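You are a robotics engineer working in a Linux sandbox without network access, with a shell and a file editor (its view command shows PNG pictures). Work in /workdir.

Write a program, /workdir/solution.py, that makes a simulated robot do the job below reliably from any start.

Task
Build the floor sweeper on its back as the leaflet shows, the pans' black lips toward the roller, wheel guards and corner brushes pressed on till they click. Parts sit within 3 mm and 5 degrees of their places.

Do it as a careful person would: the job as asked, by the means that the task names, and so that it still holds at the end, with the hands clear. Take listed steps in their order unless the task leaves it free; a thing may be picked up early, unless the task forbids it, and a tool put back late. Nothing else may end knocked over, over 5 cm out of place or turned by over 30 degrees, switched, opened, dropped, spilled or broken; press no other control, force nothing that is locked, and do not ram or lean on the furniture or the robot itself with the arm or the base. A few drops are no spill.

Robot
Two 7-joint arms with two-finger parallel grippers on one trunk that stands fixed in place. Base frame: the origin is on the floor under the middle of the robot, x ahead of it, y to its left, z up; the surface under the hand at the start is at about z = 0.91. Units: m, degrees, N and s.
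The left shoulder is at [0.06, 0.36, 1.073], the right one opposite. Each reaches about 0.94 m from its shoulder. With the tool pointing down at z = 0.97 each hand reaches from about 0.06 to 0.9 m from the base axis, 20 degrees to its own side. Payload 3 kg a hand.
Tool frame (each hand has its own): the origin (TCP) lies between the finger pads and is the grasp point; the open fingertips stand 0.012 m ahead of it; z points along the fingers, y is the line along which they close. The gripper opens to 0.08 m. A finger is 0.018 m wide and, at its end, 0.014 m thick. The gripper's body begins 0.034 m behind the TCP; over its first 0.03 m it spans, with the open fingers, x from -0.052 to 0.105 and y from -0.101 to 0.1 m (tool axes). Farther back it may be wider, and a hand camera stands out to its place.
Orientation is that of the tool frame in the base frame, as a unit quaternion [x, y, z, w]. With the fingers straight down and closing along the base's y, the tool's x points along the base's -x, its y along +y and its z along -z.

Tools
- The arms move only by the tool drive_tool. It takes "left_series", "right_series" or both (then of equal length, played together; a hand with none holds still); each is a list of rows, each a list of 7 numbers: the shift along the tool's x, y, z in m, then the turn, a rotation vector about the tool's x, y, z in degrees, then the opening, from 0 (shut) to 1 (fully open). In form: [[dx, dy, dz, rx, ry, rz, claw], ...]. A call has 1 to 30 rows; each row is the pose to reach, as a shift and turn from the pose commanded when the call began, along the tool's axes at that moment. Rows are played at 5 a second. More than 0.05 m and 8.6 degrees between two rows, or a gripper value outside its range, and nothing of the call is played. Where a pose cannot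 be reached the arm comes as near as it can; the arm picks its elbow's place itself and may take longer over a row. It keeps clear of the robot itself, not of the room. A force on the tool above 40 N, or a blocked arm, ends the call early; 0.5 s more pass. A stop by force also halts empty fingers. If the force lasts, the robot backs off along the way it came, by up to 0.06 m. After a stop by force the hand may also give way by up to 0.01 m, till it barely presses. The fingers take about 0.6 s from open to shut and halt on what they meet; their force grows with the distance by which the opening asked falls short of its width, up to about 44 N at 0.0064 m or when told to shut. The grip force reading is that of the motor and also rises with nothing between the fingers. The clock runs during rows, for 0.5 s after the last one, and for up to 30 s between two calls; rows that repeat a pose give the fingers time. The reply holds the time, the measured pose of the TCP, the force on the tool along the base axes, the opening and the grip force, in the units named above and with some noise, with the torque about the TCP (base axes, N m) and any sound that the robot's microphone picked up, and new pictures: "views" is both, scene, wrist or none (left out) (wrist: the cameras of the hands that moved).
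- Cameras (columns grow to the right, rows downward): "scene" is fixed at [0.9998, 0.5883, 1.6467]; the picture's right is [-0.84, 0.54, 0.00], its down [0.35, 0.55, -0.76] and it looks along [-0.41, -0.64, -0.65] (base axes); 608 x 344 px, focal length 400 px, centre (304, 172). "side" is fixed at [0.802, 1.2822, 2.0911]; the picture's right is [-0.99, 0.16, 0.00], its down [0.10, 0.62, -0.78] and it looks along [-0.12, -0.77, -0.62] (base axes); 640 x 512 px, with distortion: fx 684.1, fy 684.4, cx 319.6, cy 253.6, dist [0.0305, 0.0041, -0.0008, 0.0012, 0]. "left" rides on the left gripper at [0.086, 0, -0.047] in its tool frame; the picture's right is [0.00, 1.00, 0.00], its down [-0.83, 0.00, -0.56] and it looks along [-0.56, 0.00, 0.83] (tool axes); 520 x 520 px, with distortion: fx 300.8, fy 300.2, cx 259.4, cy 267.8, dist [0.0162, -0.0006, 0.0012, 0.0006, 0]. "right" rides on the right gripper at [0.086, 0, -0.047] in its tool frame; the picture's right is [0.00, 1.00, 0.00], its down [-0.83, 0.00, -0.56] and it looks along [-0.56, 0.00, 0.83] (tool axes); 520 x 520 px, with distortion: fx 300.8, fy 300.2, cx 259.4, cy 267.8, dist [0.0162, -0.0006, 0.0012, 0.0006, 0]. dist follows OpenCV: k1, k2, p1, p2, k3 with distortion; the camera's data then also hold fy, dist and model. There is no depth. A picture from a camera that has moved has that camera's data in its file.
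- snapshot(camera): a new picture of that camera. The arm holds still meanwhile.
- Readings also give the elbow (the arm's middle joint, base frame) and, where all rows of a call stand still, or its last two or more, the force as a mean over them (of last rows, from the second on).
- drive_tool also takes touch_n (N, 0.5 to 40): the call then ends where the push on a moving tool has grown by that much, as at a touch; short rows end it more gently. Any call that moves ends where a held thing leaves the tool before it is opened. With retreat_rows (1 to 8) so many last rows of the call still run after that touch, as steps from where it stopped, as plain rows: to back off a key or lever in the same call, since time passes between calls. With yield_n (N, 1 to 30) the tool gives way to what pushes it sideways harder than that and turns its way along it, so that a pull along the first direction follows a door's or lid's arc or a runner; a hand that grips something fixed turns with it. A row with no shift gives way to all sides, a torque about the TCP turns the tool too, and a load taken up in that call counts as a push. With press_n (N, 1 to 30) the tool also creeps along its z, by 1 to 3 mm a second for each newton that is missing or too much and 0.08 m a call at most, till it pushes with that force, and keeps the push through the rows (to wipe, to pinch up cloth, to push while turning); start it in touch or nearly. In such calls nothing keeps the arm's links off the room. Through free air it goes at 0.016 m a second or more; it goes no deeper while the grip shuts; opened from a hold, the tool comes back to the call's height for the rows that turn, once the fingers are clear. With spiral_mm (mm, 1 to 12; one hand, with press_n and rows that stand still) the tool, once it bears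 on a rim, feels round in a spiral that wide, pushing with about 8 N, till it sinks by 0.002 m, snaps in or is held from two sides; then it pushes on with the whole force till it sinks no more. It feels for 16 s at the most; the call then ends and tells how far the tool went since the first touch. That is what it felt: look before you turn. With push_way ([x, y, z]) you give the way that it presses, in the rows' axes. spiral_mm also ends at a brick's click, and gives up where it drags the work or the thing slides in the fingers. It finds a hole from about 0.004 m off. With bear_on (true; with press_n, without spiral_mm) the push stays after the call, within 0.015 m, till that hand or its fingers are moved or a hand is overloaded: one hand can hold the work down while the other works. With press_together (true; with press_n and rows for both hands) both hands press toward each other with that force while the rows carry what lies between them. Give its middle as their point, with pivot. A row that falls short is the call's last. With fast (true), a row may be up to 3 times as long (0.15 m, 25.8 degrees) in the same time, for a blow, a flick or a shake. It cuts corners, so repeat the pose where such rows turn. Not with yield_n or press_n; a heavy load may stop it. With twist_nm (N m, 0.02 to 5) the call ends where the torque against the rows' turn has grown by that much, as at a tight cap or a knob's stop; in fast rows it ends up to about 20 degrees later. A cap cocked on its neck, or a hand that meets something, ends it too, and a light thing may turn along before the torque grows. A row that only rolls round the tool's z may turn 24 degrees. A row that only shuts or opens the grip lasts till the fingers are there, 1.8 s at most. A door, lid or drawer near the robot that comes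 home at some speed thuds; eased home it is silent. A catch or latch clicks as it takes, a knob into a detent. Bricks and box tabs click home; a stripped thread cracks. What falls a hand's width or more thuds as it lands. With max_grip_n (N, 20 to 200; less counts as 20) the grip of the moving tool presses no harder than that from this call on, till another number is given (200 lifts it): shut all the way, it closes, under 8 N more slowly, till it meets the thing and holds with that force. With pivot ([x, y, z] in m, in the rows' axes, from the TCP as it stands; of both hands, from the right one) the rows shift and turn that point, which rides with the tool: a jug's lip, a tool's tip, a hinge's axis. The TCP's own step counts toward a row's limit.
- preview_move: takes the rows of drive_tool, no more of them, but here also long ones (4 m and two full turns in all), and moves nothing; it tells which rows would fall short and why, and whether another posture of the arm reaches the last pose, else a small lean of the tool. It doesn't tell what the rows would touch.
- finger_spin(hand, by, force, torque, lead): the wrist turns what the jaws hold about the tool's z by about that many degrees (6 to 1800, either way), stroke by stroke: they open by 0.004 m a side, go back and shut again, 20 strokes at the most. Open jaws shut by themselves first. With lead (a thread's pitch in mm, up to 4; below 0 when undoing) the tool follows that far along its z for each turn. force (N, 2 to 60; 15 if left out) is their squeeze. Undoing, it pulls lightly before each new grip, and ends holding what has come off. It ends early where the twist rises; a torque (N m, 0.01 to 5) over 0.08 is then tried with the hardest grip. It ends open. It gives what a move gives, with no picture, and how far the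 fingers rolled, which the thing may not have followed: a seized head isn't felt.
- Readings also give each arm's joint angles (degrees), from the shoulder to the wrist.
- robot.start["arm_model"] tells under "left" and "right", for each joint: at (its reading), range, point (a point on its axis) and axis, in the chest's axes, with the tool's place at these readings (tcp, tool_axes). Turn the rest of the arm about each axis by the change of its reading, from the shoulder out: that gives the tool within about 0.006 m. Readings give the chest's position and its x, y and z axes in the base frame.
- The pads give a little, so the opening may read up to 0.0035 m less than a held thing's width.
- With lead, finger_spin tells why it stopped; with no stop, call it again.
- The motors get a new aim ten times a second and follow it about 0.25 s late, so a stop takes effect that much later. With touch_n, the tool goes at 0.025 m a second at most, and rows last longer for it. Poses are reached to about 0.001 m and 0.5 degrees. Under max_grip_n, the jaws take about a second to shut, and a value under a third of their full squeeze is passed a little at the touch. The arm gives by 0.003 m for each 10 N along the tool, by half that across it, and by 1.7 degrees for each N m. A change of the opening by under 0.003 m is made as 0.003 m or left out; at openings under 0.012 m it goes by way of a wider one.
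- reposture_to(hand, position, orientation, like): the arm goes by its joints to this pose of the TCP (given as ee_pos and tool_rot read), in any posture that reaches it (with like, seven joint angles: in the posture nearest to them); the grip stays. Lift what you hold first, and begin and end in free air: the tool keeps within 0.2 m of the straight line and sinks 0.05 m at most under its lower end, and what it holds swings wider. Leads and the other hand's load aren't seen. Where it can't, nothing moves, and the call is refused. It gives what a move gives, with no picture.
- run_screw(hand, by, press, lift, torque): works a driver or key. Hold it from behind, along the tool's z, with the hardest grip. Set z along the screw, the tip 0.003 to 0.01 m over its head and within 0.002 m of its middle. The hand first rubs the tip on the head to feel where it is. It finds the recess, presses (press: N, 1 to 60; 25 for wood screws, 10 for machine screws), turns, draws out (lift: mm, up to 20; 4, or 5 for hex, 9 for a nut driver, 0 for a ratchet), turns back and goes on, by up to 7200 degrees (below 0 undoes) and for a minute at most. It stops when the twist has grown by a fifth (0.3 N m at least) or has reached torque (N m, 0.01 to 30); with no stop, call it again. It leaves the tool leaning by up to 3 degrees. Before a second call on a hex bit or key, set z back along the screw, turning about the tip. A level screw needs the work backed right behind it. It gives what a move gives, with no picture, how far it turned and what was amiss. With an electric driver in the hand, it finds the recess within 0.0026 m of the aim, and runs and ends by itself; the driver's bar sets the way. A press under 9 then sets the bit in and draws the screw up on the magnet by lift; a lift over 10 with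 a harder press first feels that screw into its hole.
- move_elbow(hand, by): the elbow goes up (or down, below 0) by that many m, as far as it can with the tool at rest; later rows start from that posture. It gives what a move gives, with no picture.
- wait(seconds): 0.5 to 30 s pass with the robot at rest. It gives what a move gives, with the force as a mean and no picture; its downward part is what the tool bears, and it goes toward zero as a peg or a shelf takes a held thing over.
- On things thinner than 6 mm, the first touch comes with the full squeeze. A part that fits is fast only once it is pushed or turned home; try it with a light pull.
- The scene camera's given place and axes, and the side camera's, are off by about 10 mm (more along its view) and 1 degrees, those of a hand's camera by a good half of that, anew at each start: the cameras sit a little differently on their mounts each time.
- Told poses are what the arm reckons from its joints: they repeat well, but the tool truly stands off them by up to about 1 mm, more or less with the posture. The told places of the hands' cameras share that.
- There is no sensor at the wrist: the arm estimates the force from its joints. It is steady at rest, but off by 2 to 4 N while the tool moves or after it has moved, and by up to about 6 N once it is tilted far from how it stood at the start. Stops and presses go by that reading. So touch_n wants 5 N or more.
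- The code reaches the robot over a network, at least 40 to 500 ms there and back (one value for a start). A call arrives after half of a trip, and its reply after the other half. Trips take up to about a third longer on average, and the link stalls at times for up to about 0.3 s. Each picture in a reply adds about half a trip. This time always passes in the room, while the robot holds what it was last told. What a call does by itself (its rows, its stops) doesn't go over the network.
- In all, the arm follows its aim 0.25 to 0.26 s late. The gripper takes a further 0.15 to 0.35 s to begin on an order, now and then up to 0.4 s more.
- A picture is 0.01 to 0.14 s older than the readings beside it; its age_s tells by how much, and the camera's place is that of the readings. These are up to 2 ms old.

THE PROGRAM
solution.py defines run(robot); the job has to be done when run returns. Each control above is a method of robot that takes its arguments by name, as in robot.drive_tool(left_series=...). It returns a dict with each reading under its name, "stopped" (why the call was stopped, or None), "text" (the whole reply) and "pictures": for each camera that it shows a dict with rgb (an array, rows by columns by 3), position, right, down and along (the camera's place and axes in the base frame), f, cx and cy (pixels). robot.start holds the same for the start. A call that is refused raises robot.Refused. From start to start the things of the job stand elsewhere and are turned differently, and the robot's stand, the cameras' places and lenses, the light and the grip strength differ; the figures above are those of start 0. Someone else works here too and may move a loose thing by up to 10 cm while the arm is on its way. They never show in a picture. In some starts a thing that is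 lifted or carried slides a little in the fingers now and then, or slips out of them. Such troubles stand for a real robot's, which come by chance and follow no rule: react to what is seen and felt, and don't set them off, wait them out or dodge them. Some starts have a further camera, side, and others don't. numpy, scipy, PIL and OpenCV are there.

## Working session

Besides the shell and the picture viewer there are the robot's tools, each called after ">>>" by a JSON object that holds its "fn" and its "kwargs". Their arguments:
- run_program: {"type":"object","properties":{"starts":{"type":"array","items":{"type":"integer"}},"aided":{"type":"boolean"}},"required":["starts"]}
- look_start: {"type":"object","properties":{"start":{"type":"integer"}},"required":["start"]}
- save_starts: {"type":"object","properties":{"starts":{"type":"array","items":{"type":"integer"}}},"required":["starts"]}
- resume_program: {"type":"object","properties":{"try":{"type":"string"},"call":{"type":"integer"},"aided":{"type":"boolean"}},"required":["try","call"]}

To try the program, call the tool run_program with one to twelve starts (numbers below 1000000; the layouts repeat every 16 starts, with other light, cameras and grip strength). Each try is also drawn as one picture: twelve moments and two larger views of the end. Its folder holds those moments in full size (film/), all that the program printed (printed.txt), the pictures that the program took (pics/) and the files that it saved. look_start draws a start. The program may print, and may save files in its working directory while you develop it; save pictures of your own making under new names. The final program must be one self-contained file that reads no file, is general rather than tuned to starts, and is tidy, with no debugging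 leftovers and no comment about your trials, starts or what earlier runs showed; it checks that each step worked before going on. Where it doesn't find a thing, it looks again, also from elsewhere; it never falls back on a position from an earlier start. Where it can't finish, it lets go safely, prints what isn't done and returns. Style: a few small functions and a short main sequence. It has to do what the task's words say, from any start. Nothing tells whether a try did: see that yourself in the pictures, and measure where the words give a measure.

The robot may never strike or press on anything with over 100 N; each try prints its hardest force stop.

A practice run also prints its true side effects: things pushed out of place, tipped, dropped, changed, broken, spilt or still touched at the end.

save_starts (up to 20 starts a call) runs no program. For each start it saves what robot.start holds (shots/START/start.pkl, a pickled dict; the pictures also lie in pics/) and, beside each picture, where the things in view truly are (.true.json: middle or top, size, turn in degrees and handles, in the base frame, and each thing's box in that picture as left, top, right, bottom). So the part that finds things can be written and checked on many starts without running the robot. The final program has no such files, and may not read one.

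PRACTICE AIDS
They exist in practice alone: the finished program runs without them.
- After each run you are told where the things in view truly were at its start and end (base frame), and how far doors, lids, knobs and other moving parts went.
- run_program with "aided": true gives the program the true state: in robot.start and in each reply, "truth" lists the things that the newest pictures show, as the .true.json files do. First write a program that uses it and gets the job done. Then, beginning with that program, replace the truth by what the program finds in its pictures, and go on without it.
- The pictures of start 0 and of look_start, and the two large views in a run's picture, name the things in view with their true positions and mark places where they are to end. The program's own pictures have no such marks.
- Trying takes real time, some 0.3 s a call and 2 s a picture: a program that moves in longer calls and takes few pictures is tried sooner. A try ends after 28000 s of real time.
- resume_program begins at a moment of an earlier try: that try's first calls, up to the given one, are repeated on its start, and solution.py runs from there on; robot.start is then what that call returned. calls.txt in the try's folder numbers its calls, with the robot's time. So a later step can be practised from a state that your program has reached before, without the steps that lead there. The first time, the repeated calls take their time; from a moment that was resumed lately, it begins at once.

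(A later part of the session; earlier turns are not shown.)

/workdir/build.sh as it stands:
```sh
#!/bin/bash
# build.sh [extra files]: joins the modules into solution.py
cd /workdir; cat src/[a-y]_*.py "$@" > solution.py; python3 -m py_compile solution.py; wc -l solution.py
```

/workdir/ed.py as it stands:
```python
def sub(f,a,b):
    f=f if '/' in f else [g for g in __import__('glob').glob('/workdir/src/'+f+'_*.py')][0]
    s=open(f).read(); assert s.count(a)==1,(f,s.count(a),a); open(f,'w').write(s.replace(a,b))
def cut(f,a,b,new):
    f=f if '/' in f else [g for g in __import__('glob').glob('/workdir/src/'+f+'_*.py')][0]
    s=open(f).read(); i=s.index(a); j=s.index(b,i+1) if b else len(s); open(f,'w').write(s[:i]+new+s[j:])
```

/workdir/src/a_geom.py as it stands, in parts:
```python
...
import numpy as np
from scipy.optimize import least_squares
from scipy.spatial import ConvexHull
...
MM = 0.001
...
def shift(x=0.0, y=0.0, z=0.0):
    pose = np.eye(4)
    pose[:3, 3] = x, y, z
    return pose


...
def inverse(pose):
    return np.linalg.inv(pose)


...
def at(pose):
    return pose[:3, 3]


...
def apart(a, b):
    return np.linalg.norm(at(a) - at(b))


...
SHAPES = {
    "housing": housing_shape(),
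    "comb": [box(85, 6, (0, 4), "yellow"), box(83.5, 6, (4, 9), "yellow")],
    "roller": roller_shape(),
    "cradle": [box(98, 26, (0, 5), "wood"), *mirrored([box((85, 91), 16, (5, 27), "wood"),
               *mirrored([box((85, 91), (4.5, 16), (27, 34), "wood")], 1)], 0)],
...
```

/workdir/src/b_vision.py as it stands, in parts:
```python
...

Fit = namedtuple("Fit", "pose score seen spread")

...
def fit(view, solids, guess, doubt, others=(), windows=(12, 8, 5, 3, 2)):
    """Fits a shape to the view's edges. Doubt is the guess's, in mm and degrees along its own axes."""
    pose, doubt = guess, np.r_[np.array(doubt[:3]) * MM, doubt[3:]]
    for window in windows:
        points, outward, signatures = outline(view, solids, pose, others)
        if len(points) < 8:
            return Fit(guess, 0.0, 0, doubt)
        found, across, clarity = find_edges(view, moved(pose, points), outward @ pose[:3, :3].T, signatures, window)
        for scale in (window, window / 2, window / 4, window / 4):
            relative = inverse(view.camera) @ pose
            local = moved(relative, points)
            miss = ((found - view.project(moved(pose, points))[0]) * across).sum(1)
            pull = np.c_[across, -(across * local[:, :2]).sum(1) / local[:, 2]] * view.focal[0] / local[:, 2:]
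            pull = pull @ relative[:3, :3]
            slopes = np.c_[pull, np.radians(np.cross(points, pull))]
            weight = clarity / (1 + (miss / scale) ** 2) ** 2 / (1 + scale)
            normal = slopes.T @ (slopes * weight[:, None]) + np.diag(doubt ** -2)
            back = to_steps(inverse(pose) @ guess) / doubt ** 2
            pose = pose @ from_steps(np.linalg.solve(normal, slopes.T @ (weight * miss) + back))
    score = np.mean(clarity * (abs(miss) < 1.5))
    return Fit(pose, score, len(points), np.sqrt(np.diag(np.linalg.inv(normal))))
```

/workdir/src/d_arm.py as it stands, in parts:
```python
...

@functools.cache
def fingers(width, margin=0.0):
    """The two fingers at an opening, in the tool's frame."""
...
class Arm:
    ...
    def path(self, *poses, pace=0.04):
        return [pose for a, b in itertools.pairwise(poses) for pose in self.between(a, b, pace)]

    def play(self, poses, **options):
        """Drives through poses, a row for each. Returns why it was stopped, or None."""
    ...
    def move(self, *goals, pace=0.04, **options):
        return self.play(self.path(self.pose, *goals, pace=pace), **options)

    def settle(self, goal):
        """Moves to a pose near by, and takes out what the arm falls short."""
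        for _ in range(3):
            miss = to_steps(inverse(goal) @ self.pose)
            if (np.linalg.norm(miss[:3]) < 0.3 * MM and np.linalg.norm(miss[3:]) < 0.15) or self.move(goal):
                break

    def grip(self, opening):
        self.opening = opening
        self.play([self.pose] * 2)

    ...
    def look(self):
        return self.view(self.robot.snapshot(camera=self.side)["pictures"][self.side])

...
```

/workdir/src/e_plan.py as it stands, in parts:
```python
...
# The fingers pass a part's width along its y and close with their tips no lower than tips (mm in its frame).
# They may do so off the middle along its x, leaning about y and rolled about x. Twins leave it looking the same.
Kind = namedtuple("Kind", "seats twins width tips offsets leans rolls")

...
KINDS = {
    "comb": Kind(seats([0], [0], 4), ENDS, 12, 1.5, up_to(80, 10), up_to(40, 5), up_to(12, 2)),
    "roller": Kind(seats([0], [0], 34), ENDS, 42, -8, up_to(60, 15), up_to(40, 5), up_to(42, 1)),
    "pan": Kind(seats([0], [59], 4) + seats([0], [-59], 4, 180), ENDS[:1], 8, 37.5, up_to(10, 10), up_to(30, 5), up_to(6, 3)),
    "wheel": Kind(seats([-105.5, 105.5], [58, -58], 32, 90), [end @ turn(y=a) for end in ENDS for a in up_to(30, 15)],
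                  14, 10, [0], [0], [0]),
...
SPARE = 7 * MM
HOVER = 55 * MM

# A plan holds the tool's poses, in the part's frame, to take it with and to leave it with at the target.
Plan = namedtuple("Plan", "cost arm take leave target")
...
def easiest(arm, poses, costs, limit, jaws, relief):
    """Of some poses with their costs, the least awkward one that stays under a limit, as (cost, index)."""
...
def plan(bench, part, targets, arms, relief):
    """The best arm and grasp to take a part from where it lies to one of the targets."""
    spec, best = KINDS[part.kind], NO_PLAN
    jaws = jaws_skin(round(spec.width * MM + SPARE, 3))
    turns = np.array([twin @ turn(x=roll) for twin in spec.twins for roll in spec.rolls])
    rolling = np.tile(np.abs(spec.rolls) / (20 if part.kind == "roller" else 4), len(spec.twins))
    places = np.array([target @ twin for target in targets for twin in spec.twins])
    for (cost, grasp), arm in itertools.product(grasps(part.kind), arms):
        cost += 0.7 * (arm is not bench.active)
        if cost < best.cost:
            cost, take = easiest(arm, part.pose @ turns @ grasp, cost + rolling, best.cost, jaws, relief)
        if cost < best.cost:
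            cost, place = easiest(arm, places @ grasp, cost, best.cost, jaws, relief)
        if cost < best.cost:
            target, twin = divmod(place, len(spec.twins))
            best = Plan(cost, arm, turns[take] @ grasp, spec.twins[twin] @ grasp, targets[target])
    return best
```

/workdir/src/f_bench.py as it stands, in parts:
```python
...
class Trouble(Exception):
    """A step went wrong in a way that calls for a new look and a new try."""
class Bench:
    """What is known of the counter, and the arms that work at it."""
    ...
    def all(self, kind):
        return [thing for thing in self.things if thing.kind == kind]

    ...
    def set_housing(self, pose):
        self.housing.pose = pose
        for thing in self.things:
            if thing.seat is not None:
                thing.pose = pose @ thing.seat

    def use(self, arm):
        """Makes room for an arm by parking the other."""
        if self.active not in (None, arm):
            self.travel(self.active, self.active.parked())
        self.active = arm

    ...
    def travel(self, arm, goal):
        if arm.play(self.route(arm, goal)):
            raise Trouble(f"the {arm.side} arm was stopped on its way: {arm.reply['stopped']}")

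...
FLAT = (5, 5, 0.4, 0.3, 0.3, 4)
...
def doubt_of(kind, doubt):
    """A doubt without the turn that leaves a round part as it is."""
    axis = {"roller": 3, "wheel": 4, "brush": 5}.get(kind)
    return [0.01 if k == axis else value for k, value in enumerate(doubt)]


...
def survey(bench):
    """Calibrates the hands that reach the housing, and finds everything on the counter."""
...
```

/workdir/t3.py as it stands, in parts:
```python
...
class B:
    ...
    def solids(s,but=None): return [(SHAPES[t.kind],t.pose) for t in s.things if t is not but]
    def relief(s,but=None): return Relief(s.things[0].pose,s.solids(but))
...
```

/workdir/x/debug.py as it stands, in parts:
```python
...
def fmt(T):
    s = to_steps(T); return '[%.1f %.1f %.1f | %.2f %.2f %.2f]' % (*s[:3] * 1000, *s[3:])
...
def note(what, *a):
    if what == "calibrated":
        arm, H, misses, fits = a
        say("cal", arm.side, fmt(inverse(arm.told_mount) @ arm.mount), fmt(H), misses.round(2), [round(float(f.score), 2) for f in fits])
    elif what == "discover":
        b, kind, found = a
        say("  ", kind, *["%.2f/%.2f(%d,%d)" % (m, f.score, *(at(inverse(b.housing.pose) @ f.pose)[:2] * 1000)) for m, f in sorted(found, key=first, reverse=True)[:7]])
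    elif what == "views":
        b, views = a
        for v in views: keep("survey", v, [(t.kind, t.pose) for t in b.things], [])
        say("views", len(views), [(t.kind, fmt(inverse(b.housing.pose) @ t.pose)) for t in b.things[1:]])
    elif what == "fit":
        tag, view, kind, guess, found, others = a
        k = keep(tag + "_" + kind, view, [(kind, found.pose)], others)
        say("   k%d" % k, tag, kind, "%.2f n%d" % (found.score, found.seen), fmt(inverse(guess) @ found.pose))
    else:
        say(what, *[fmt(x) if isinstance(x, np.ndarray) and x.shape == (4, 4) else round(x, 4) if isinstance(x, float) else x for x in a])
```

```bash
cd /workdir && cat t3.py tune.py mont.py x/survey.py x/touch.py; ls runs shots shots/0 shots/0/pics; cat runs/009_start1/log.txt | cut -c1-400
```

```text
from dev import *
import sys
class R: pass
class B:
    active=None
    def solids(s,but=None): return [(SHAPES[t.kind],t.pose) for t in s.things if t is not but]
    def relief(s,but=None): return Relief(s.things[0].pose,s.solids(but))
for s in map(int,sys.argv[1:]):
    r=R(); r.start=pickle.load(open(f'shots/{s}/start.pkl','rb')); arms=[Arm(r,k) for k in('left','right')]
    tr=truth(s); H=tr['housing'][0]
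    if H[:2,1]@at(H)[:2]<0: H=H@turn(z=180)
    b=B(); b.things=[Thing('housing',H),Thing('leaflet',H@shift(0.09,0.245)),Thing('bottle',H@shift(-.26,.36))]
    for k,v in tr.items():
        for T in v:
            if k=='roller': b.things+=[Thing('cradle',T),Thing(k,T@shift(z=.03))]
            elif k=='wheel': b.things.append(Thing(k,T@shift(z=.032)@turn(z=90)))
            elif k=='rack': b.things.append(Thing(k,T@turn(z=90)))
            elif k!='housing': b.things.append(Thing(k,T))
    out=[]; t0=time.time()
    for k in KINDS:
        free=list(KINDS[k].seats)
        for p in [t for t in b.things if t.kind==k]:
            rel=b.relief(p); P=plan(b,p,[H@x for x in free],arms,rel)
            if not P.arm:
                Q=plan(b,p,[H@shift(x,y,0.04) for x in(.1055,-.1055) for y in (.03,-.03)] if k=='comb' else [H@shift(0,-0.1,0.1)],arms,rel); out.append(k+':NONE'+('[%s%.1f %d,%d,%d]'%(Q.arm.side[0].upper(),Q.cost,Q.take[0,3]*1000,*yaw_and_lean(Q.take)[1][1::-1].round()) if Q.arm else '[]')); p.pose=H@free.pop(); continue
            y,l=yaw_and_lean(p.pose@P.take); b.active=P.arm
            out.append('%s%s%.1f'%(k[0],P.arm.side[0].upper(),P.cost)+('(%d,%d,%d)'%(P.take[0,3]*1000,*l[1::-1].round()) if (abs(l).max()>1 or abs(P.take[0,3])>.001) and k!='wheel' else ''))
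            p.pose=P.target; free=[x for x in free if apart(H@x,P.target)>.001]
    print(s,'%.0fs'%(time.time()-t0),*out,flush=True)
from dev import *
def quality(solids,obs):
    tot=n=0
    for v,T,others in obs:
        p,o,s=outline(v,solids,T,others)
        if len(p)<8: continue
        f,a,c=find_edges(v,moved(T,p),o@T[:3,:3].T,s,3); m=((f-v.project(moved(T,p))[0])*a).sum(1)
        tot+=(c/(1+(m/0.7)**2)).sum(); n+=len(p)
    return tot/n
def tune(fn,P,obs,rounds=(1.0,0.5,0.25),doubt=(2,2,0.3,.3,.3,1),refit=True):
    P=dict(P)
    for st in rounds:
        S=fn(**P)
        if refit: obs=[(v,fit(v,S,T,doubt,o,(4,3,2)).pose,o) for v,T,o in obs]
        q=quality(S,obs)
        for k in P:
            for sg in (1,-1):
                n=0
                while n<4:
                    Q=dict(P); Q[k]+=sg*st
                    try: r=quality(fn(**Q),obs)
                    except Exception: break
                    if r>q+1e-4: P,q=Q,r; n+=1
                    else: break
                if n: break
        print(round(q,3),P,flush=True)
    return P,obs
import sys, cv2, numpy as np
def mont(files, out, cols=4, scale=1.0, labels=None):
    ims=[cv2.imread(f) if isinstance(f,str) else f for f in files]
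    ims=[cv2.resize(i,None,fx=scale,fy=scale,interpolation=cv2.INTER_AREA if scale<1 else cv2.INTER_CUBIC) for i in ims]
    h=max(i.shape[0] for i in ims); w=max(i.shape[1] for i in ims)
    rows=(len(ims)+cols-1)//cols
    M=np.zeros((rows*h,cols*w,3),np.uint8)
    for k,i in enumerate(ims):
        if labels: cv2.putText(i,str(labels[k]),(5,18),0,0.6,(0,255,255),2)
        M[(k//cols)*h:(k//cols)*h+i.shape[0],(k%cols)*w:(k%cols)*w+i.shape[1]]=i
    cv2.imwrite(out,M)
if __name__=='__main__':
    mont(sys.argv[4:],sys.argv[1],int(sys.argv[2]),float(sys.argv[3]),[f.split('/')[-1] for f in sys.argv[4:]])

import pickle
def viewpoint(target, yaw, pitch, height):
    pose = stance((0, 0, 0), yaw) @ turn(y=-pitch)
    eye, sight = moved(pose, (0.086, 0, -0.047)), pose[:3, :3] @ (-0.45, 0, 0.89)
    return shift(*(target - eye - sight * (COUNTER_Z + height + eye[2] - target[2]) / sight[2] * -1)) @ pose

def run(robot):
    arms = [Arm(robot, s) for s in ("left", "right")]
    log = []
    snap = robot.snapshot
    def look(arm, tag):
        pic = snap(camera=arm.side)["pictures"][arm.side]
        log.append(dict(side=arm.side, tag=tag, pic=pic, told=arm.told_mount, width=arm.width))
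        return View(pic, camera_pose(pic))
    p = robot.start["pictures"]["scene"]
    H = search([View(p, camera_pose(p))], MARKS["housing"], shift(0.55, 0, COUNTER_Z), (0.6, 0.9), np.arange(0, 180, 5), 1, 8 * MM)[0][1]
    if H[:2, 1] @ at(H)[:2] < 0: H = H @ turn(z=180)
    def go(arm, T):
        s = arm.move(T)
        e = to_steps(inverse(T) @ arm.pose)
        print(arm.side, (e[:3] * 1000).round(1), e[3:].round(2), s, file=open("moves.txt", "a"))
        if s or apart(T, arm.pose) > 0.003: print("MOVE", arm.side, s, e.round(3))
    for arm in arms:
        go(arm, stance((*at(arm.pose)[:2], 1.09), 0))
    arms[1].park()
    for arm in arms:
        inward = heading(H[:3, 1])
        first = True
        for yaw, pitch in ((0, -15), (0, 15), (-60, -10), (-110, -10), (30, 10), (70, -25), (110, -10), (150, -10)):
            T = viewpoint(moved(H, (0, 0, 0.03)), inward + yaw, pitch, 0.175)
            if arm.reaches(T) and moved(inverse(H), at(T))[1] < 0.1:
                go(arm, T); v = look(arm, "cal")
                if first:
                    H = search([v], MARKS["housing"], H, (0.25, 0.25), np.arange(-12, 13, 3), 1, 4 * MM)[0][1]; first = False
        for u, v in ((-0.25, -0.15), (-0.25, -0.03), (-0.22, 0.08), (-0.03, 0.1), (0.0, -0.15), (0.22, -0.13), (0.16, 0.1), (0.34, 0.12), (0.35, -0.03)):
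            P = moved(H, (u, v, 0.17))
            if min(arms, key=lambda a: np.linalg.norm(a.shoulder - P)) is arm or (arm is arms[0] and np.linalg.norm(arms[1].shoulder - at(H)) > 0.85):
                for pitch in (-10, 0, 10, 20, 30):
                    T = stance(P, heading(P - arm.shoulder)) @ turn(y=-pitch)
                    if arm.reaches(T):
                        go(arm, T); look(arm, "survey"); break
        arm.park()
    pickle.dump(dict(log=log, H=H), open("log.pkl", "wb"))
    print([(l["side"][0], l["tag"][0]) for l in log])

def run(robot):
    b = Bench(robot); survey(b); arm = b.arms[0]; b.use(arm); H = b.housing.pose; inward = heading(H[:3, 1]); rel = b.relief()
    print([(t.kind, fmt(inverse(H) @ t.pose)) for t in b.things[1:3]])
    arm.grip(0.02)
    for yaw, lean in ((0, (22, 0, 0)), (0, (-22, 0, 0)), (0, (38, 0, 0)), (0, (-38, 0, 0)), (0, (30, 20, 0)), (0, (30, -20, 0))):
        T = stance((0, 0, 0), inward + yaw, lean); pts = moved(T, HAND_SKIN); low = pts[pts[:, 2] < pts[:, 2].min() + 0.0005].mean(0)
        if abs(lean[0]) < 30:
            tgt = moved(H, (0.05 * np.sign(low @ H[:3, 0]), -0.09, 0.04)); continue
        T = shift(*moved(H, (0.0, -0.06, 0.004)) - low) @ T
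        T = shift(*H[:3, 0] * 0.05 * np.sign(low @ H[:3, 0])) @ T
        b.travel(arm, shift(z=0.05) @ T); arm.move(shift(z=0.006) @ T)
        s = arm.move(shift(z=-0.008) @ T, pace=0.001, touch_n=6)
        print(lean, "model's lowest vs floor: %.1f" % ((moved(arm.pose, HAND_SKIN)[:, 2].min() - COUNTER_Z - 0.004) * 1000), str(s)[:20], arm.reply[arm.side + "_torque"])
        arm.move(shift(z=0.05) @ T)
    toward = heading(at(H) - arm.shoulder) + 8
    for lean in ((0, -35, 0), (0, 0, 0)):
      for d in (0.710, 0.714, 0.716, 0.7175, 0.719, 0.721):
        T = stance((0, 0, 0.91 + 0.09), toward, lean); r = 0.8
        for _ in range(6):
            P = shift(*arm.shoulder[:2] + moved(turn(z=toward), (r, 0, 0))[:2]) @ T; r += d - np.linalg.norm(arm.wrist(P)[0] - arm.shoulder)
        if d == 0.710: b.travel(arm, P)
        else: arm.move(P)
        e1 = fmt(inverse(P) @ arm.pose); arm.settle(P)
        print(lean, d, e1, fmt(inverse(P) @ arm.pose), arm.reply[arm.side + "_joint angles"][3], arm.reply[arm.side + "_contact_force"], arm.reply["stopped"], fmt(inverse(H) @ P)[:22])
runs:
002_start4
003_start4
004_start4
005_start14
006_start0
006_start4
006_start5
006_start7
007_start0
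008_start12
009_start1

shots:
0
1
10
11
12
13
14
15
2
3
4
5
6
7
8
9

shots/0:
pics
start.pkl

shots/0/pics:
000_left.json
000_left.png
000_left.true.json
000_right.json
000_right.png
000_right.true.json
000_scene.json
000_scene.png
000_scene.true.json
000_side.json
000_side.png
000_side.true.json
cal left [-3.6 2.4 -7.3 | -0.19 0.48 -0.00] [636.2 71.7 910.0 | -0.00 -0.00 -133.32] [0.28 0.15 0.17 0.22 0.25 0.15 0.16] [0.98, 0.96, 0.95, 0.96, 0.98, 0.96, 0.94]
cal right [-4.1 2.3 8.4 | 0.12 -0.15 -1.01] [635.8 73.1 910.0 | -0.00 -0.00 -133.29] [0.14 0.28 0.49 0.21 0.23] [0.97, 0.96, 0.96, 0.97, 0.95]
views 25 [('leaflet', '[50.7 239.5 0.0 | 0.00 0.00 -2.03]'), ('bottle', '[-254.2 336.4 0.0 | 0.00 0.00 -0.03]')]
   rack 0.66/0.84(342,34) 0.45/0.67(342,3) 0.40/0.65(342,-12) 0.39/0.58(342,64) 0.32/0.53(342,82)
   roller 0.32/0.63(-244,207) 0.20/0.43(-383,34) 0.19/0.35(-448,-29) 0.19/0.40(-381,90) 0.15/0.32(-375,116)
   guard 0.77/0.83(246,-31) 0.57/0.67(174,-14) 0.20/0.41(245,-7) 0.19/0.42(246,-56) 0.16/0.37(172,12) 0.11/0.25(399,-155)
   pan 0.69/0.90(-261,-10) 0.67/0.88(-270,-90) 0.34/0.51(-237,-91) 0.34/0.52(-292,-90) 0.32/0.42(-271,-141) 0.30/0.39(-255,39) 0.23/0.34(-239,-142)
   comb 0.61/0.77(-249,74) 0.41/0.61(-224,79) 0.41/0.66(-277,68) 0.28/0.51(-200,84) 0.27/0.55(-299,64)
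   brush 0.27/0.61(192,177) 0.24/0.57(205,117) 0.23/0.55(17,169) 0.22/0.62(271,126) 0.01/0.15(29,148)
   wheel 0.71/0.71(343,147)
   wheel 0.65/0.65(342,71)
   wheel 0.63/0.63(342,-4)
   wheel 0.65/0.65(341,-80)
```

View /workdir/start0/pics/000_side.png

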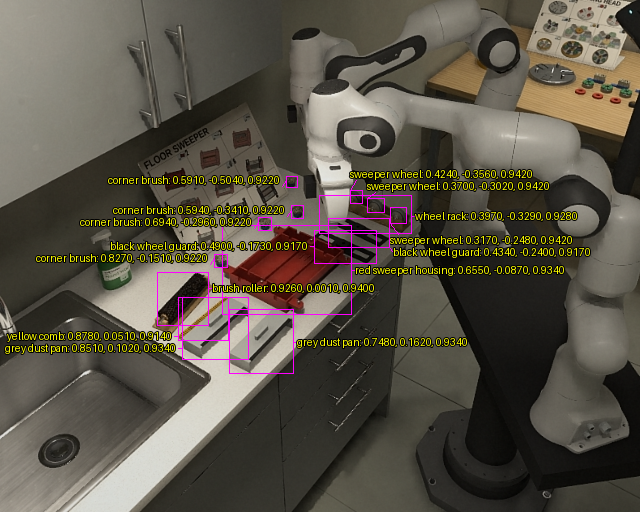

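```bash
cd /workdir && cat > /tmp/e1.py <<'EOF'
from ed import *
sub('b','Fit = namedtuple("Fit", "pose score seen spread")','''# Score is the share of the edges that were found; support is that share among those that tell of each step.
Fit = namedtuple("Fit", "pose score seen support")''')
sub('b','return Fit(guess, 0.0, 0, doubt)','return Fit(guess, 0.0, 0, np.zeros(6))')
sub('b','''    score = np.mean(clarity * (abs(miss) < 1.5))
    return Fit(pose, score, len(points), np.sqrt(np.diag(np.linalg.inv(normal))))''','''    agrees = clarity * (abs(miss) < 1.5)
    return Fit(pose, agrees.mean(), len(points), agrees @ slopes ** 2 / ((slopes ** 2).sum(0) + 1e-9))''')
cut('e','# A plan holds','@functools.cache','''# A plan takes the part as if it were turned by twin, with the tool at grasp in that frame, to a target in the housing's.
Plan = namedtuple("Plan", "cost arm part twin grasp target")
NO_PLAN = Plan(np.inf, None, None, None, None, None)


''')
sub('e','easiest(arm, places @ grasp,','easiest(arm, bench.housing.pose @ places @ grasp,')
sub('e','''            target, twin = divmod(place, len(spec.twins))
            best = Plan(cost, arm, turns[take] @ grasp, spec.twins[twin] @ grasp, targets[target])''','''            best = Plan(cost, arm, part, turns[take], grasp, places[place])''')
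sub('e','''# They may do so off the middle along its x, leaning about y and rolled about x. Twins leave it looking the same.
Kind = namedtuple("Kind", "seats twins width tips offsets leans rolls")''','''# They may do so off the middle along its x, leaning about y and rolled about x. Twins leave it looking the same.
Kind = namedtuple("Kind", "seats twins width tips offsets leans rolls")''')
sub('x/debug.py','''"%.2f n%d" % (found.score, found.seen), fmt(inverse(guess) @ found.pose))''','''"%.2f n%d" % (found.score, found.seen), found.support[[0, 1, 2, 4]].round(2), fmt(inverse(guess) @ found.pose))''')
EOF
python3 /tmp/e1.py
cat > src/g_work.py <<'EOF'


# ---------------------------------------------------------------- taking and fitting parts

IN_HAND = (4, 0.3, 1.5, 0.5, 3, 0.5)
PRESSED = {"guard": 25, "brush": 20}


def sighted(bench, view, thing, doubt=FLAT, tag="see"):
    """Fits a thing round where it is thought to lie."""
    others = bench.solids(thing) + [(SHAPES[arm.load.kind], arm.pose @ arm.held) for arm in bench.arms if arm.load]
    found = fit(view, SHAPES[thing.kind], thing.pose, doubt_of(thing.kind, doubt), others)
    note("fit", tag, view, thing.kind, thing.pose, found, others)
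    return found


def check_hold(bench, arm, view):
    """Measures how the held part sits in the fingers."""
    kind = arm.load.kind
    if abs(arm.width - KINDS[kind].width * MM) > 5 * MM:
        raise Trouble(f"the {kind} has slipped out of the fingers")
    found = fit(view, SHAPES[kind], view.tool @ arm.held, doubt_of(kind, IN_HAND), bench.solids(), (20, 12, 8, 5, 3))
    note("fit", "held", view, kind, view.tool @ arm.held, found, bench.solids())
    if found.score > 0.3:
        arm.held = inverse(view.tool) @ found.pose


def take(bench, way):
    """Picks a part up and lifts it clear."""
    arm, part = way.arm, way.part
    bench.use(arm)
    arm.opening = KINDS[part.kind].width * MM + SPARE
    bench.travel(arm, part.pose @ way.twin @ way.grasp @ shift(z=-HOVER))
    found = sighted(bench, arm.look(), part, tag="pick")
    if found.score < 0.4:
        raise Trouble(f"the {part.kind} is not where it was")
    part.pose = found.pose
    goal = part.pose @ way.twin @ way.grasp
    arm.move(goal @ shift(z=-HOVER))
    if arm.move(goal, pace=0.005, touch_n=8):
        raise Trouble(f"the fingers met something on their way to the {part.kind}")
    arm.settle(goal)
    arm.grip(0)
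    note("gripped", part.kind, arm.width, arm.reply[arm.side + "_grip_force"], inverse(goal) @ arm.pose, arm.reply[arm.side + "_contact_force"])
    arm.load, arm.held = part, inverse(way.grasp)
    arm.play(arm.path(goal, shift(z=0.015) @ goal, pace=0.005) + arm.path(shift(z=0.015) @ goal, shift(z=HOVER) @ goal, pace=0.015))
    check_hold(bench, arm, arm.look())


def put(bench, way):
    """Sets the held part down at its target, presses it home if it needs that, and lets go."""
    arm, part = way.arm, way.part

    def aim(height=0.0):
        return bench.housing.pose @ shift(z=height) @ way.target @ inverse(arm.held)

    above = 0.045 - min(at(way.target)[2], 0.03)
    bench.travel(arm, aim(above + 0.01))
    view = arm.look()
    check_hold(bench, arm, view)
    found = sighted(bench, view, bench.housing, tag="place")
    if found.score < 0.4:
        raise Trouble("the housing is not where it was")
    bench.set_housing(found.pose)
    arm.move(aim(above))
    arm.settle(aim(above))
    stopped = arm.move(aim(-2 * MM), pace=0.002, touch_n=6)
    note("down", stopped, inverse(aim()) @ arm.pose, inverse(bench.housing.pose @ way.target) @ arm.pose @ arm.held, arm.reply[arm.side + "_contact_force"], arm.reply[arm.side + "_torque"])
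    if part.kind in PRESSED:
        arm.play([arm.pose] * 12, press_n=PRESSED[part.kind], push_way=(-arm.pose[2, :3]).tolist())
        note("pressed", inverse(bench.housing.pose @ way.target) @ arm.pose @ arm.held, arm.reply["text"])
    arm.grip(KINDS[part.kind].width * MM + SPARE)
    arm.load, part.seat = None, way.target
    bench.set_housing(bench.housing.pose)
    arm.move(arm.pose @ shift(z=-HOVER), pace=0.015)
    view = arm.look()
    bench.set_housing(sighted(bench, view, bench.housing, tag="after").pose)
    sighted(bench, view, part, (3, 3, 3, 3, 3, 3), tag="after")


def free_seats(bench, kind):
    taken = [part.seat for part in bench.all(kind) if part.seat is not None]
    return [seat for seat in KINDS[kind].seats if all(apart(seat, other) > 0.01 for other in taken)]


def choose(bench, kind):
    """The next move for a kind of part: the easiest of those that share the parts out best among the seats."""
    parts, seats = [part for part in bench.all(kind) if part.seat is None], free_seats(bench, kind)
    reliefs = [bench.relief(part) for part in parts]
    ways = [[plan(bench, part, [seat], bench.arms, relief) for seat in seats] for part, relief in zip(parts, reliefs)]
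    rows, columns = linear_sum_assignment([[min(way.cost, 100) for way in row] for row in ways])
    return min((ways[row][column] for row, column in zip(rows, columns)), key=first)


def run(robot):
    bench = Bench(robot)
    survey(bench)
    for kind in KINDS:
        for _ in KINDS[kind].seats:
            way = choose(bench, kind)
            if way.arm is None:
                print("no way for", kind)
                break
            note("plan", kind, way.arm.side, way.cost, way.twin, way.grasp, way.target)
            try:
                take(bench, way)
                put(bench, way)
            except Trouble as trouble:
                print(trouble)
                return
EOF
python3 - <<'EOF'
from ed import *
sub('a','import least_squares','import least_squares, linear_sum_assignment')
EOF
./build.sh x/debug.py
```

```text
1094 solution.py
```

>>> {"fn": "run_program", "kwargs": {"starts": [4]}}

```text
start 4: the program ran to its end; ended at 503 s after 334 calls; force stops 0; side effects: none; picture: runs/010_start4/film.png
truly, at the start (base frame, m): red sweeper housing middle [0.454, 0.468, 0.934], turned -92.0 degrees; yellow comb middle [0.576, 0.715, 0.914], turned -92.0 degrees; brush roller middle [0.645, 0.667, 0.94], turned -94.0 degrees; grey dust pan middle [0.353, 0.706, 0.934], turned -84.0 degrees; grey dust pan middle [0.459, 0.721, 0.934], turned -72.0 degrees; sweeper wheel middle [0.385, 0.129, 0.942], turned -92.0 degrees; sweeper wheel middle [0.461, 0.127, 0.942], turned -92.0 degrees; sweeper wheel middle [0.537, 0.124, 0.942], turned -92.0 degrees; sweeper wheel middle [0.613, 0.122, 0.942], turned -92.0 degrees; black wheel guard middle [0.436, 0.293, 0.917], turned -86.0 degrees; black wheel guard middle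 [0.415, 0.21, 0.917], turned -86.0 degrees; corner brush middle [0.567, 0.24, 0.922], turned 85.0 degrees; corner brush middle [0.633, 0.256, 0.922], turned 136.0 degrees; corner brush middle [0.662, 0.359, 0.922], turned 171.0 degrees; corner brush middle [0.647, 0.495, 0.922], turned -40.0 degrees; wheel rack middle [0.5, 0.125, 0.928], turned -92.0 degrees
truly, at the end (base frame, m): red sweeper housing middle [0.454, 0.47, 0.934], turned -92.0 degrees; yellow comb middle [0.454, 0.47, 0.918], turned -92.0 degrees; brush roller middle [0.454, 0.47, 0.945], turned -92.0 degrees; grey dust pan middle [0.396, 0.471, 0.938], turned 89.0 degrees; grey dust pan middle [0.512, 0.467, 0.938], turned -92.0 degrees; sweeper wheel middle [0.392, 0.367, 0.942], turned -92.0 degrees; sweeper wheel middle [0.509, 0.363, 0.942], turned -92.0 degrees; sweeper wheel middle [0.515, 0.574, 0.942], turned -92.0 degrees; sweeper wheel middle [0.399, 0.577, 0.942], turned -92.0 degrees; black wheel guard middle [0.457, 0.578, 0.967], turned -92.0 degrees; black wheel guard middle [0.451, 0.364, 0.958], turned -92.0 degrees; corner brush middle [0.566, 0.361, 0.955], turned 115.0 degrees; corner brush middle [0.572, 0.571, 0.955], turned 152.0 degrees; corner brush middle [0.342, 0.578, 0.954], turned 144.0 degrees; corner brush middle [0.336, 0.368, 0.955], turned -39.0 degrees; top sink unit drawer middle [0.544, 0.372, 0.787], slid to 0.0 (shut 0.0, open 0.475)
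truly, parts that move: top sink unit drawer slides from 0 (shut) to 475 (open) mm: 0 at the start, 0 to 0 on the way, 0 at the end; soap dispenser pump slides from 0 (shut) to 13 (open) mm: -0 at the start, -0 to -0 on the way, -0 at the end
```

```bash
cd /workdir && cut -c1-330 runs/010_start4/log.txt | sed -n '11,200p' | cut -c1-700 | head -70
```

```text
   wheel 0.89/0.89(340,19)
   wheel 0.82/0.82(340,-56)
plan comb left 5.6895 [0.0 0.0 0.0 | 4.00 0.00 0.00] [-10.0 0.0 15.0 | 0.00 180.00 0.00] [0.0 0.0 4.0 | 0.00 0.00 0.00]
   k20 pick comb 0.98 n134 [1.   0.96 0.98 0.99] [-0.1 0.6 -0.0 | 0.03 -0.04 0.12]
gripped comb 0.0109 37.1 [-0.2 -0.2 0.2 | -0.14 -0.32 0.17] [-0.9, 0.5, 1.5]
   k21 held comb 0.89 n53 [0.88 0.83 0.98 0.98] [1.4 0.8 -0.8 | -0.35 -0.78 -0.08]
   k22 held comb 0.94 n54 [0.92 0.91 0.99 0.99] [-0.8 0.2 0.7 | -0.12 0.06 0.20]
   k23 place housing 0.68 n95 [0.73 0.83 0.74 0.64] [-0.8 0.2 0.1 | -0.15 0.09 0.09]
down None [-0.1 -0.2 -0.2 | 0.16 -0.48 0.17] [0.2 -0.3 0.3 | -0.16 -0.48 -0.17] [-1.4, 3.6, 4.2] [-0.57, 0.22, -0.13]
   k24 after housing 0.69 n106 [0.61 0.86 0.76 0.64] [-0.9 -0.9 0.3 | -0.06 -0.04 -0.14]
   k25 after comb 1.00 n84 [1. 1. 1. 1.] [0.1 0.1 0.1 | 0.03 -0.68 -0.20]
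plan roller left 1.2353 [0.0 0.0 0.0 | 7.00 0.00 0.00] [0.0 0.0 4.0 | 0.00 180.00 0.00] [0.0 0.0 34.0 | 0.00 0.00 0.00]
   k26 pick roller 0.78 n119 [0.3  0.79 0.87 0.85] [3.3 0.2 0.2 | -0.00 -0.01 0.04]
gripped roller 0.0406 36.8 [0.3 -0.3 -0.2 | 0.27 -0.00 -0.38] [-1.4, 1.4, 0.3]
   k27 held roller 0.75 n69 [0.36 0.74 0.77 0.74] [1.8 0.8 -2.6 | -0.00 -0.24 -0.13]
   k28 held roller 0.65 n60 [0.33 0.56 0.73 0.69] [-0.3 0.1 0.0 | 0.00 -0.06 0.04]
   k29 place housing 0.76 n62 [0.6  0.83 0.86 0.76] [1.9 1.0 -0.2 | -0.12 0.02 -0.39]
down stopped in row 8 (left hand): the force on the tool changed by as much as was asked; the commanded pose now lies on the row's line, as far along as the tool got [0.1 0.1 -5.3 | -0.17 -0.37 0.01] [-0.1 0.2 5.3 | 0.17 -0.37 -0.01] [0.1, 1.3, 2.6] [-0.09, 0.12, -0.03]
   k30 after housing 0.76 n127 [0.44 0.87 0.83 0.74] [-0.4 -0.8 -0.1 | 0.02 -0.18 0.21]
   k31 after roller 0.71 n118 [0.69 0.75 0.54 0.49] [-1.4 -0.2 5.8 | -0.00 3.46 -0.09]
plan pan left 0.8001 [0.0 0.0 0.0 | 0.00 0.00 0.00] [0.0 0.0 49.5 | 0.00 180.00 0.00] [0.0 59.0 4.0 | 0.00 0.00 0.00]
   k32 pick pan 0.94 n277 [0.96 0.92 0.85 0.92] [-0.5 0.4 0.2 | 0.10 -0.32 -0.01]
gripped pan 0.0073 37.1 [0.1 0.5 -0.5 | -0.17 -0.02 0.49] [0.3, 1.4, 0.0]
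   k33 held pan 0.79 n201 [0.68 0.9  0.86 0.63] [0.6 0.5 -0.1 | -0.52 -0.05 0.05]
   k34 held pan 0.71 n176 [0.64 0.85 0.82 0.65] [-1.0 -0.0 -0.2 | 0.01 0.42 -0.02]
   k35 place housing 0.85 n89 [0.81 0.77 0.91 0.87] [-0.7 0.1 -0.1 | 0.04 0.04 -0.11]
down stopped in row 22 (left hand): the force on the tool changed by as much as was asked; the commanded pose now lies on the row's line, as far along as the tool got [0.0 -0.3 -0.7 | -0.02 0.03 -0.01] [-0.0 -0.2 0.7 | 0.02 0.03 0.01] [-0.7, 0.9, 1.2] [0.06, 0.12, -0.08]
   k36 after housing 0.83 n154 [0.74 0.93 0.86 0.87] [0.0 -0.2 0.0 | 0.10 -0.19 0.01]
   k37 after pan 0.79 n229 [0.96 0.72 0.66 0.94] [-1.5 0.2 2.4 | 1.36 0.74 -0.00]
plan pan left 0.8985 [0.0 0.0 0.0 | 0.00 0.00 0.00] [0.0 0.0 49.5 | -180.00 0.00 0.00] [0.0 -59.0 4.0 | 0.00 0.00 180.00]
   k38 pick pan 0.80 n275 [0.74 0.78 0.91 0.76] [-0.3 -0.2 -0.2 | -0.01 -0.09 0.31]
gripped pan 0.0073 36.5 [-0.4 -0.7 0.2 | -0.06 0.15 0.07] [-1.2, 2.1, 0.4]
   k39 held pan 0.82 n108 [0.57 0.89 0.92 0.67] [1.1 -0.4 0.4 | 0.62 0.24 -0.18]
   k40 held pan 0.81 n85 [0.72 0.82 0.89 0.75] [0.3 -0.0 0.4 | 0.12 -0.05 0.12]
   k41 place housing 0.77 n91 [0.89 0.49 0.81 0.8 ] [-0.9 -0.5 -0.1 | 0.03 0.08 0.53]
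down None [-0.3 0.7 -0.4 | -0.13 0.09 -0.20] [-0.2 -0.8 0.4 | -0.13 -0.09 0.20] [-1.2, 0.5, 5.8] [0.05, 0.27, -0.08]
   k42 after housing 0.82 n138 [0.91 0.75 0.86 0.85] [0.4 -0.7 -0.1 | -0.08 -0.05 0.13]
   k43 after pan 0.89 n227 [0.96 0.88 0.88 0.95] [1.6 1.2 1.3 | 1.82 -0.52 -0.21]
plan wheel left 0.5952 [0.0 0.0 0.0 | 0.00 0.00 180.00] [0.0 0.0 22.0 | 0.00 180.00 0.00] [-105.5 -58.0 32.0 | 0.00 0.00 90.00]
   k44 pick wheel 0.84 n80 [0.88 0.81 0.9  0.9 ] [0.4 -0.2 0.0 | -0.04 -0.00 0.10]
gripped wheel 0.0134 37.3 [-0.3 -0.3 0.1 | -0.32 0.26 0.11] [0.7, 1.5, 0.3]
   k45 held wheel 0.80 n34 [0.94 0.7  0.99 1.  ] [-0.2 0.4 0.7 | 0.05 -0.00 -0.34]
   k46 held wheel 0.31 n37 [0.45 0.15 0.68 0.77] [-0.4 -0.0 0.2 | -0.01 -0.00 0.04]
   k47 place housing 0.51 n132 [0.56 0.39 0.42 0.54] [0.6 0.0 0.0 | 0.14 -0.04 -0.37]
down stopped in row 9 (left hand): the force on the tool changed by as much as was asked; the commanded pose now lies on the row's line, as far along as the tool got [-0.1 -0.0 -1.2 | -0.09 0.14 -0.44] [0.0 0.0 1.2 | 0.09 0.14 0.44] [-0.5, 1.6, 0.7] [-0.04, 0.12, -0.17]
   k48 after housing 0.74 n225 [0.64 0.86 0.87 0.71] [-0.6 0.4 0.1 | 0.38 -0.05 0.07]
   k49 after wheel 0.52 n72 [0.38 0.56 0.55 0.28] [1.2 0.2 1.1 | 0.83 0.00 0.04]
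plan wheel left 0.6257 [0.0 0.0 0.0 | 0.00 0.00 180.00] [0.0 0.0 22.0 | 0.00 180.00 0.00] [-105.5 58.0 32.0 | 0.00 0.00 90.00]
   k50 pick wheel 0.81 n77 [0.86 0.76 0.9  0.91] [0.5 -0.8 0.1 | 0.02 -0.00 0.03]
gripped wheel 0.0134 36.7 [-0.2 -0.4 0.0 | 0.15 0.24 -0.27] [-0.9, 1.3, 1.6]
   k51 held wheel 0.65 n35 [0.84 0.49 0.93 0.98] [-0.1 0.3 0.2 | -0.02 0.00 -0.13]
   k52 held wheel 0.32 n39 [0.29 0.27 0.6  0.7 ] [-3.7 0.1 1.8 | -0.02 0.00 0.00]
   k53 place housing 0.82 n97 [0.84 0.7  0.9  0.72] [0.1 -0.3 -0.2 | -0.15 -0.03 -0.09]
down stopped in row 3 (left hand): the force on the tool changed by as much as was asked; the commanded pose now lies on the row's line, as far along as the tool got [-0.4 0.6 -14.8 | -0.09 -0.09 -0.06] [0.5 0.6 14.8 | 0.09 -0.09 0.06] [-1.9, 1.1, 0.8] [-0.07, 0.02, -0.21]
   k54 after housing 0.88 n161 [0.91 0.7  0.89 0.84] [0.0 0.2 0.2 | 0.18 0.11 0.09]
   k55 after wheel 0.65 n72 [0.6  0.67 0.61 0.74] [-0.2 1.1 1.5 | 0.79 0.00 -0.53]
plan wheel left 0.7177 [0.0 0.0 0.0 | 0.00 0.00 180.00] [0.0 0.0 22.0 | 0.00 180.00 0.00] [105.5 58.0 32.0 | 0.00 0.00 90.00]
   k56 pick wheel 0.83 n73 [0.92 0.78 0.93 0.95] [0.6 -1.3 0.0 | -0.02 -0.00 0.28]
gripped wheel 0.0134 37.1 [-0.3 0.1 -0.2 | 0.40 0.01 0.34] [-0.7, -0.2, 1.2]
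   k57 held wheel 0.67 n37 [0.91 0.5  0.97 1.  ] [-0.4 0.4 0.1 | -0.05 0.00 -0.25]
   k58 held wheel 0.29 n38 [0.53 0.09 0.69 0.97] [-0.0 0.1 0.2 | -0.02 0.00 -0.03]
   k59 place housing 0.92 n100 [0.94 0.8  0.96 0.94] [-0.1 -0.6 0.0 | -0.05 -0.07 0.10]
down stopped in row 9 (left hand): the force on the tool changed by as much as was asked; the commanded pose now lies on the row's line, as far along as the tool got [0.3 -0.2 0.6 | 0.30 0.03 0.13] [-0.3 -0.3 -0.6 | -0.30 0.03 -0.13] [-0.6, 0.9, 0.5] [-0.11, -0.09, -0.07]
   k60 after housing 0.90 n156 [0.95 0.83 0.86 0.88] [0.2 -0.1 0.0 | -0.17 0.01 -0.06]
   k61 after wheel 0.64 n68 [0.58 0.66 0.63 0.54] [0.4 0.8 0.4 | 0.80 -0.00 0.30]
plan wheel left 0.7211 [0.0 0.0 0.0 | 0.00 0.00 180.00] [0.0 0.0 22.0 | 0.00 180.00 0.00] [105.5 -58.0 32.0 | 0.00 0.00 90.00]
   k62 pick wheel 0.81 n73 [0.84 0.79 0.83 0.9 ] [1.4 -1.9 0.1 | -0.01 0.00 0.18]
gripped wheel 0.0134 37.3 [-0.6 0.3 0.2 | -0.17 -0.21 -0.22] [-0.2, 1.1, 1.5]
   k63 held wheel 0.64 n37 [0.84 0.5  0.91 1.  ] [-1.2 0.5 0.4 | -0.00 0.00 -0.36]
   k64 held wheel 0.36 n39 [0.54 0.19 0.7  0.85] [0.2 0.0 0.1 | -0.01 0.00 0.03]
```

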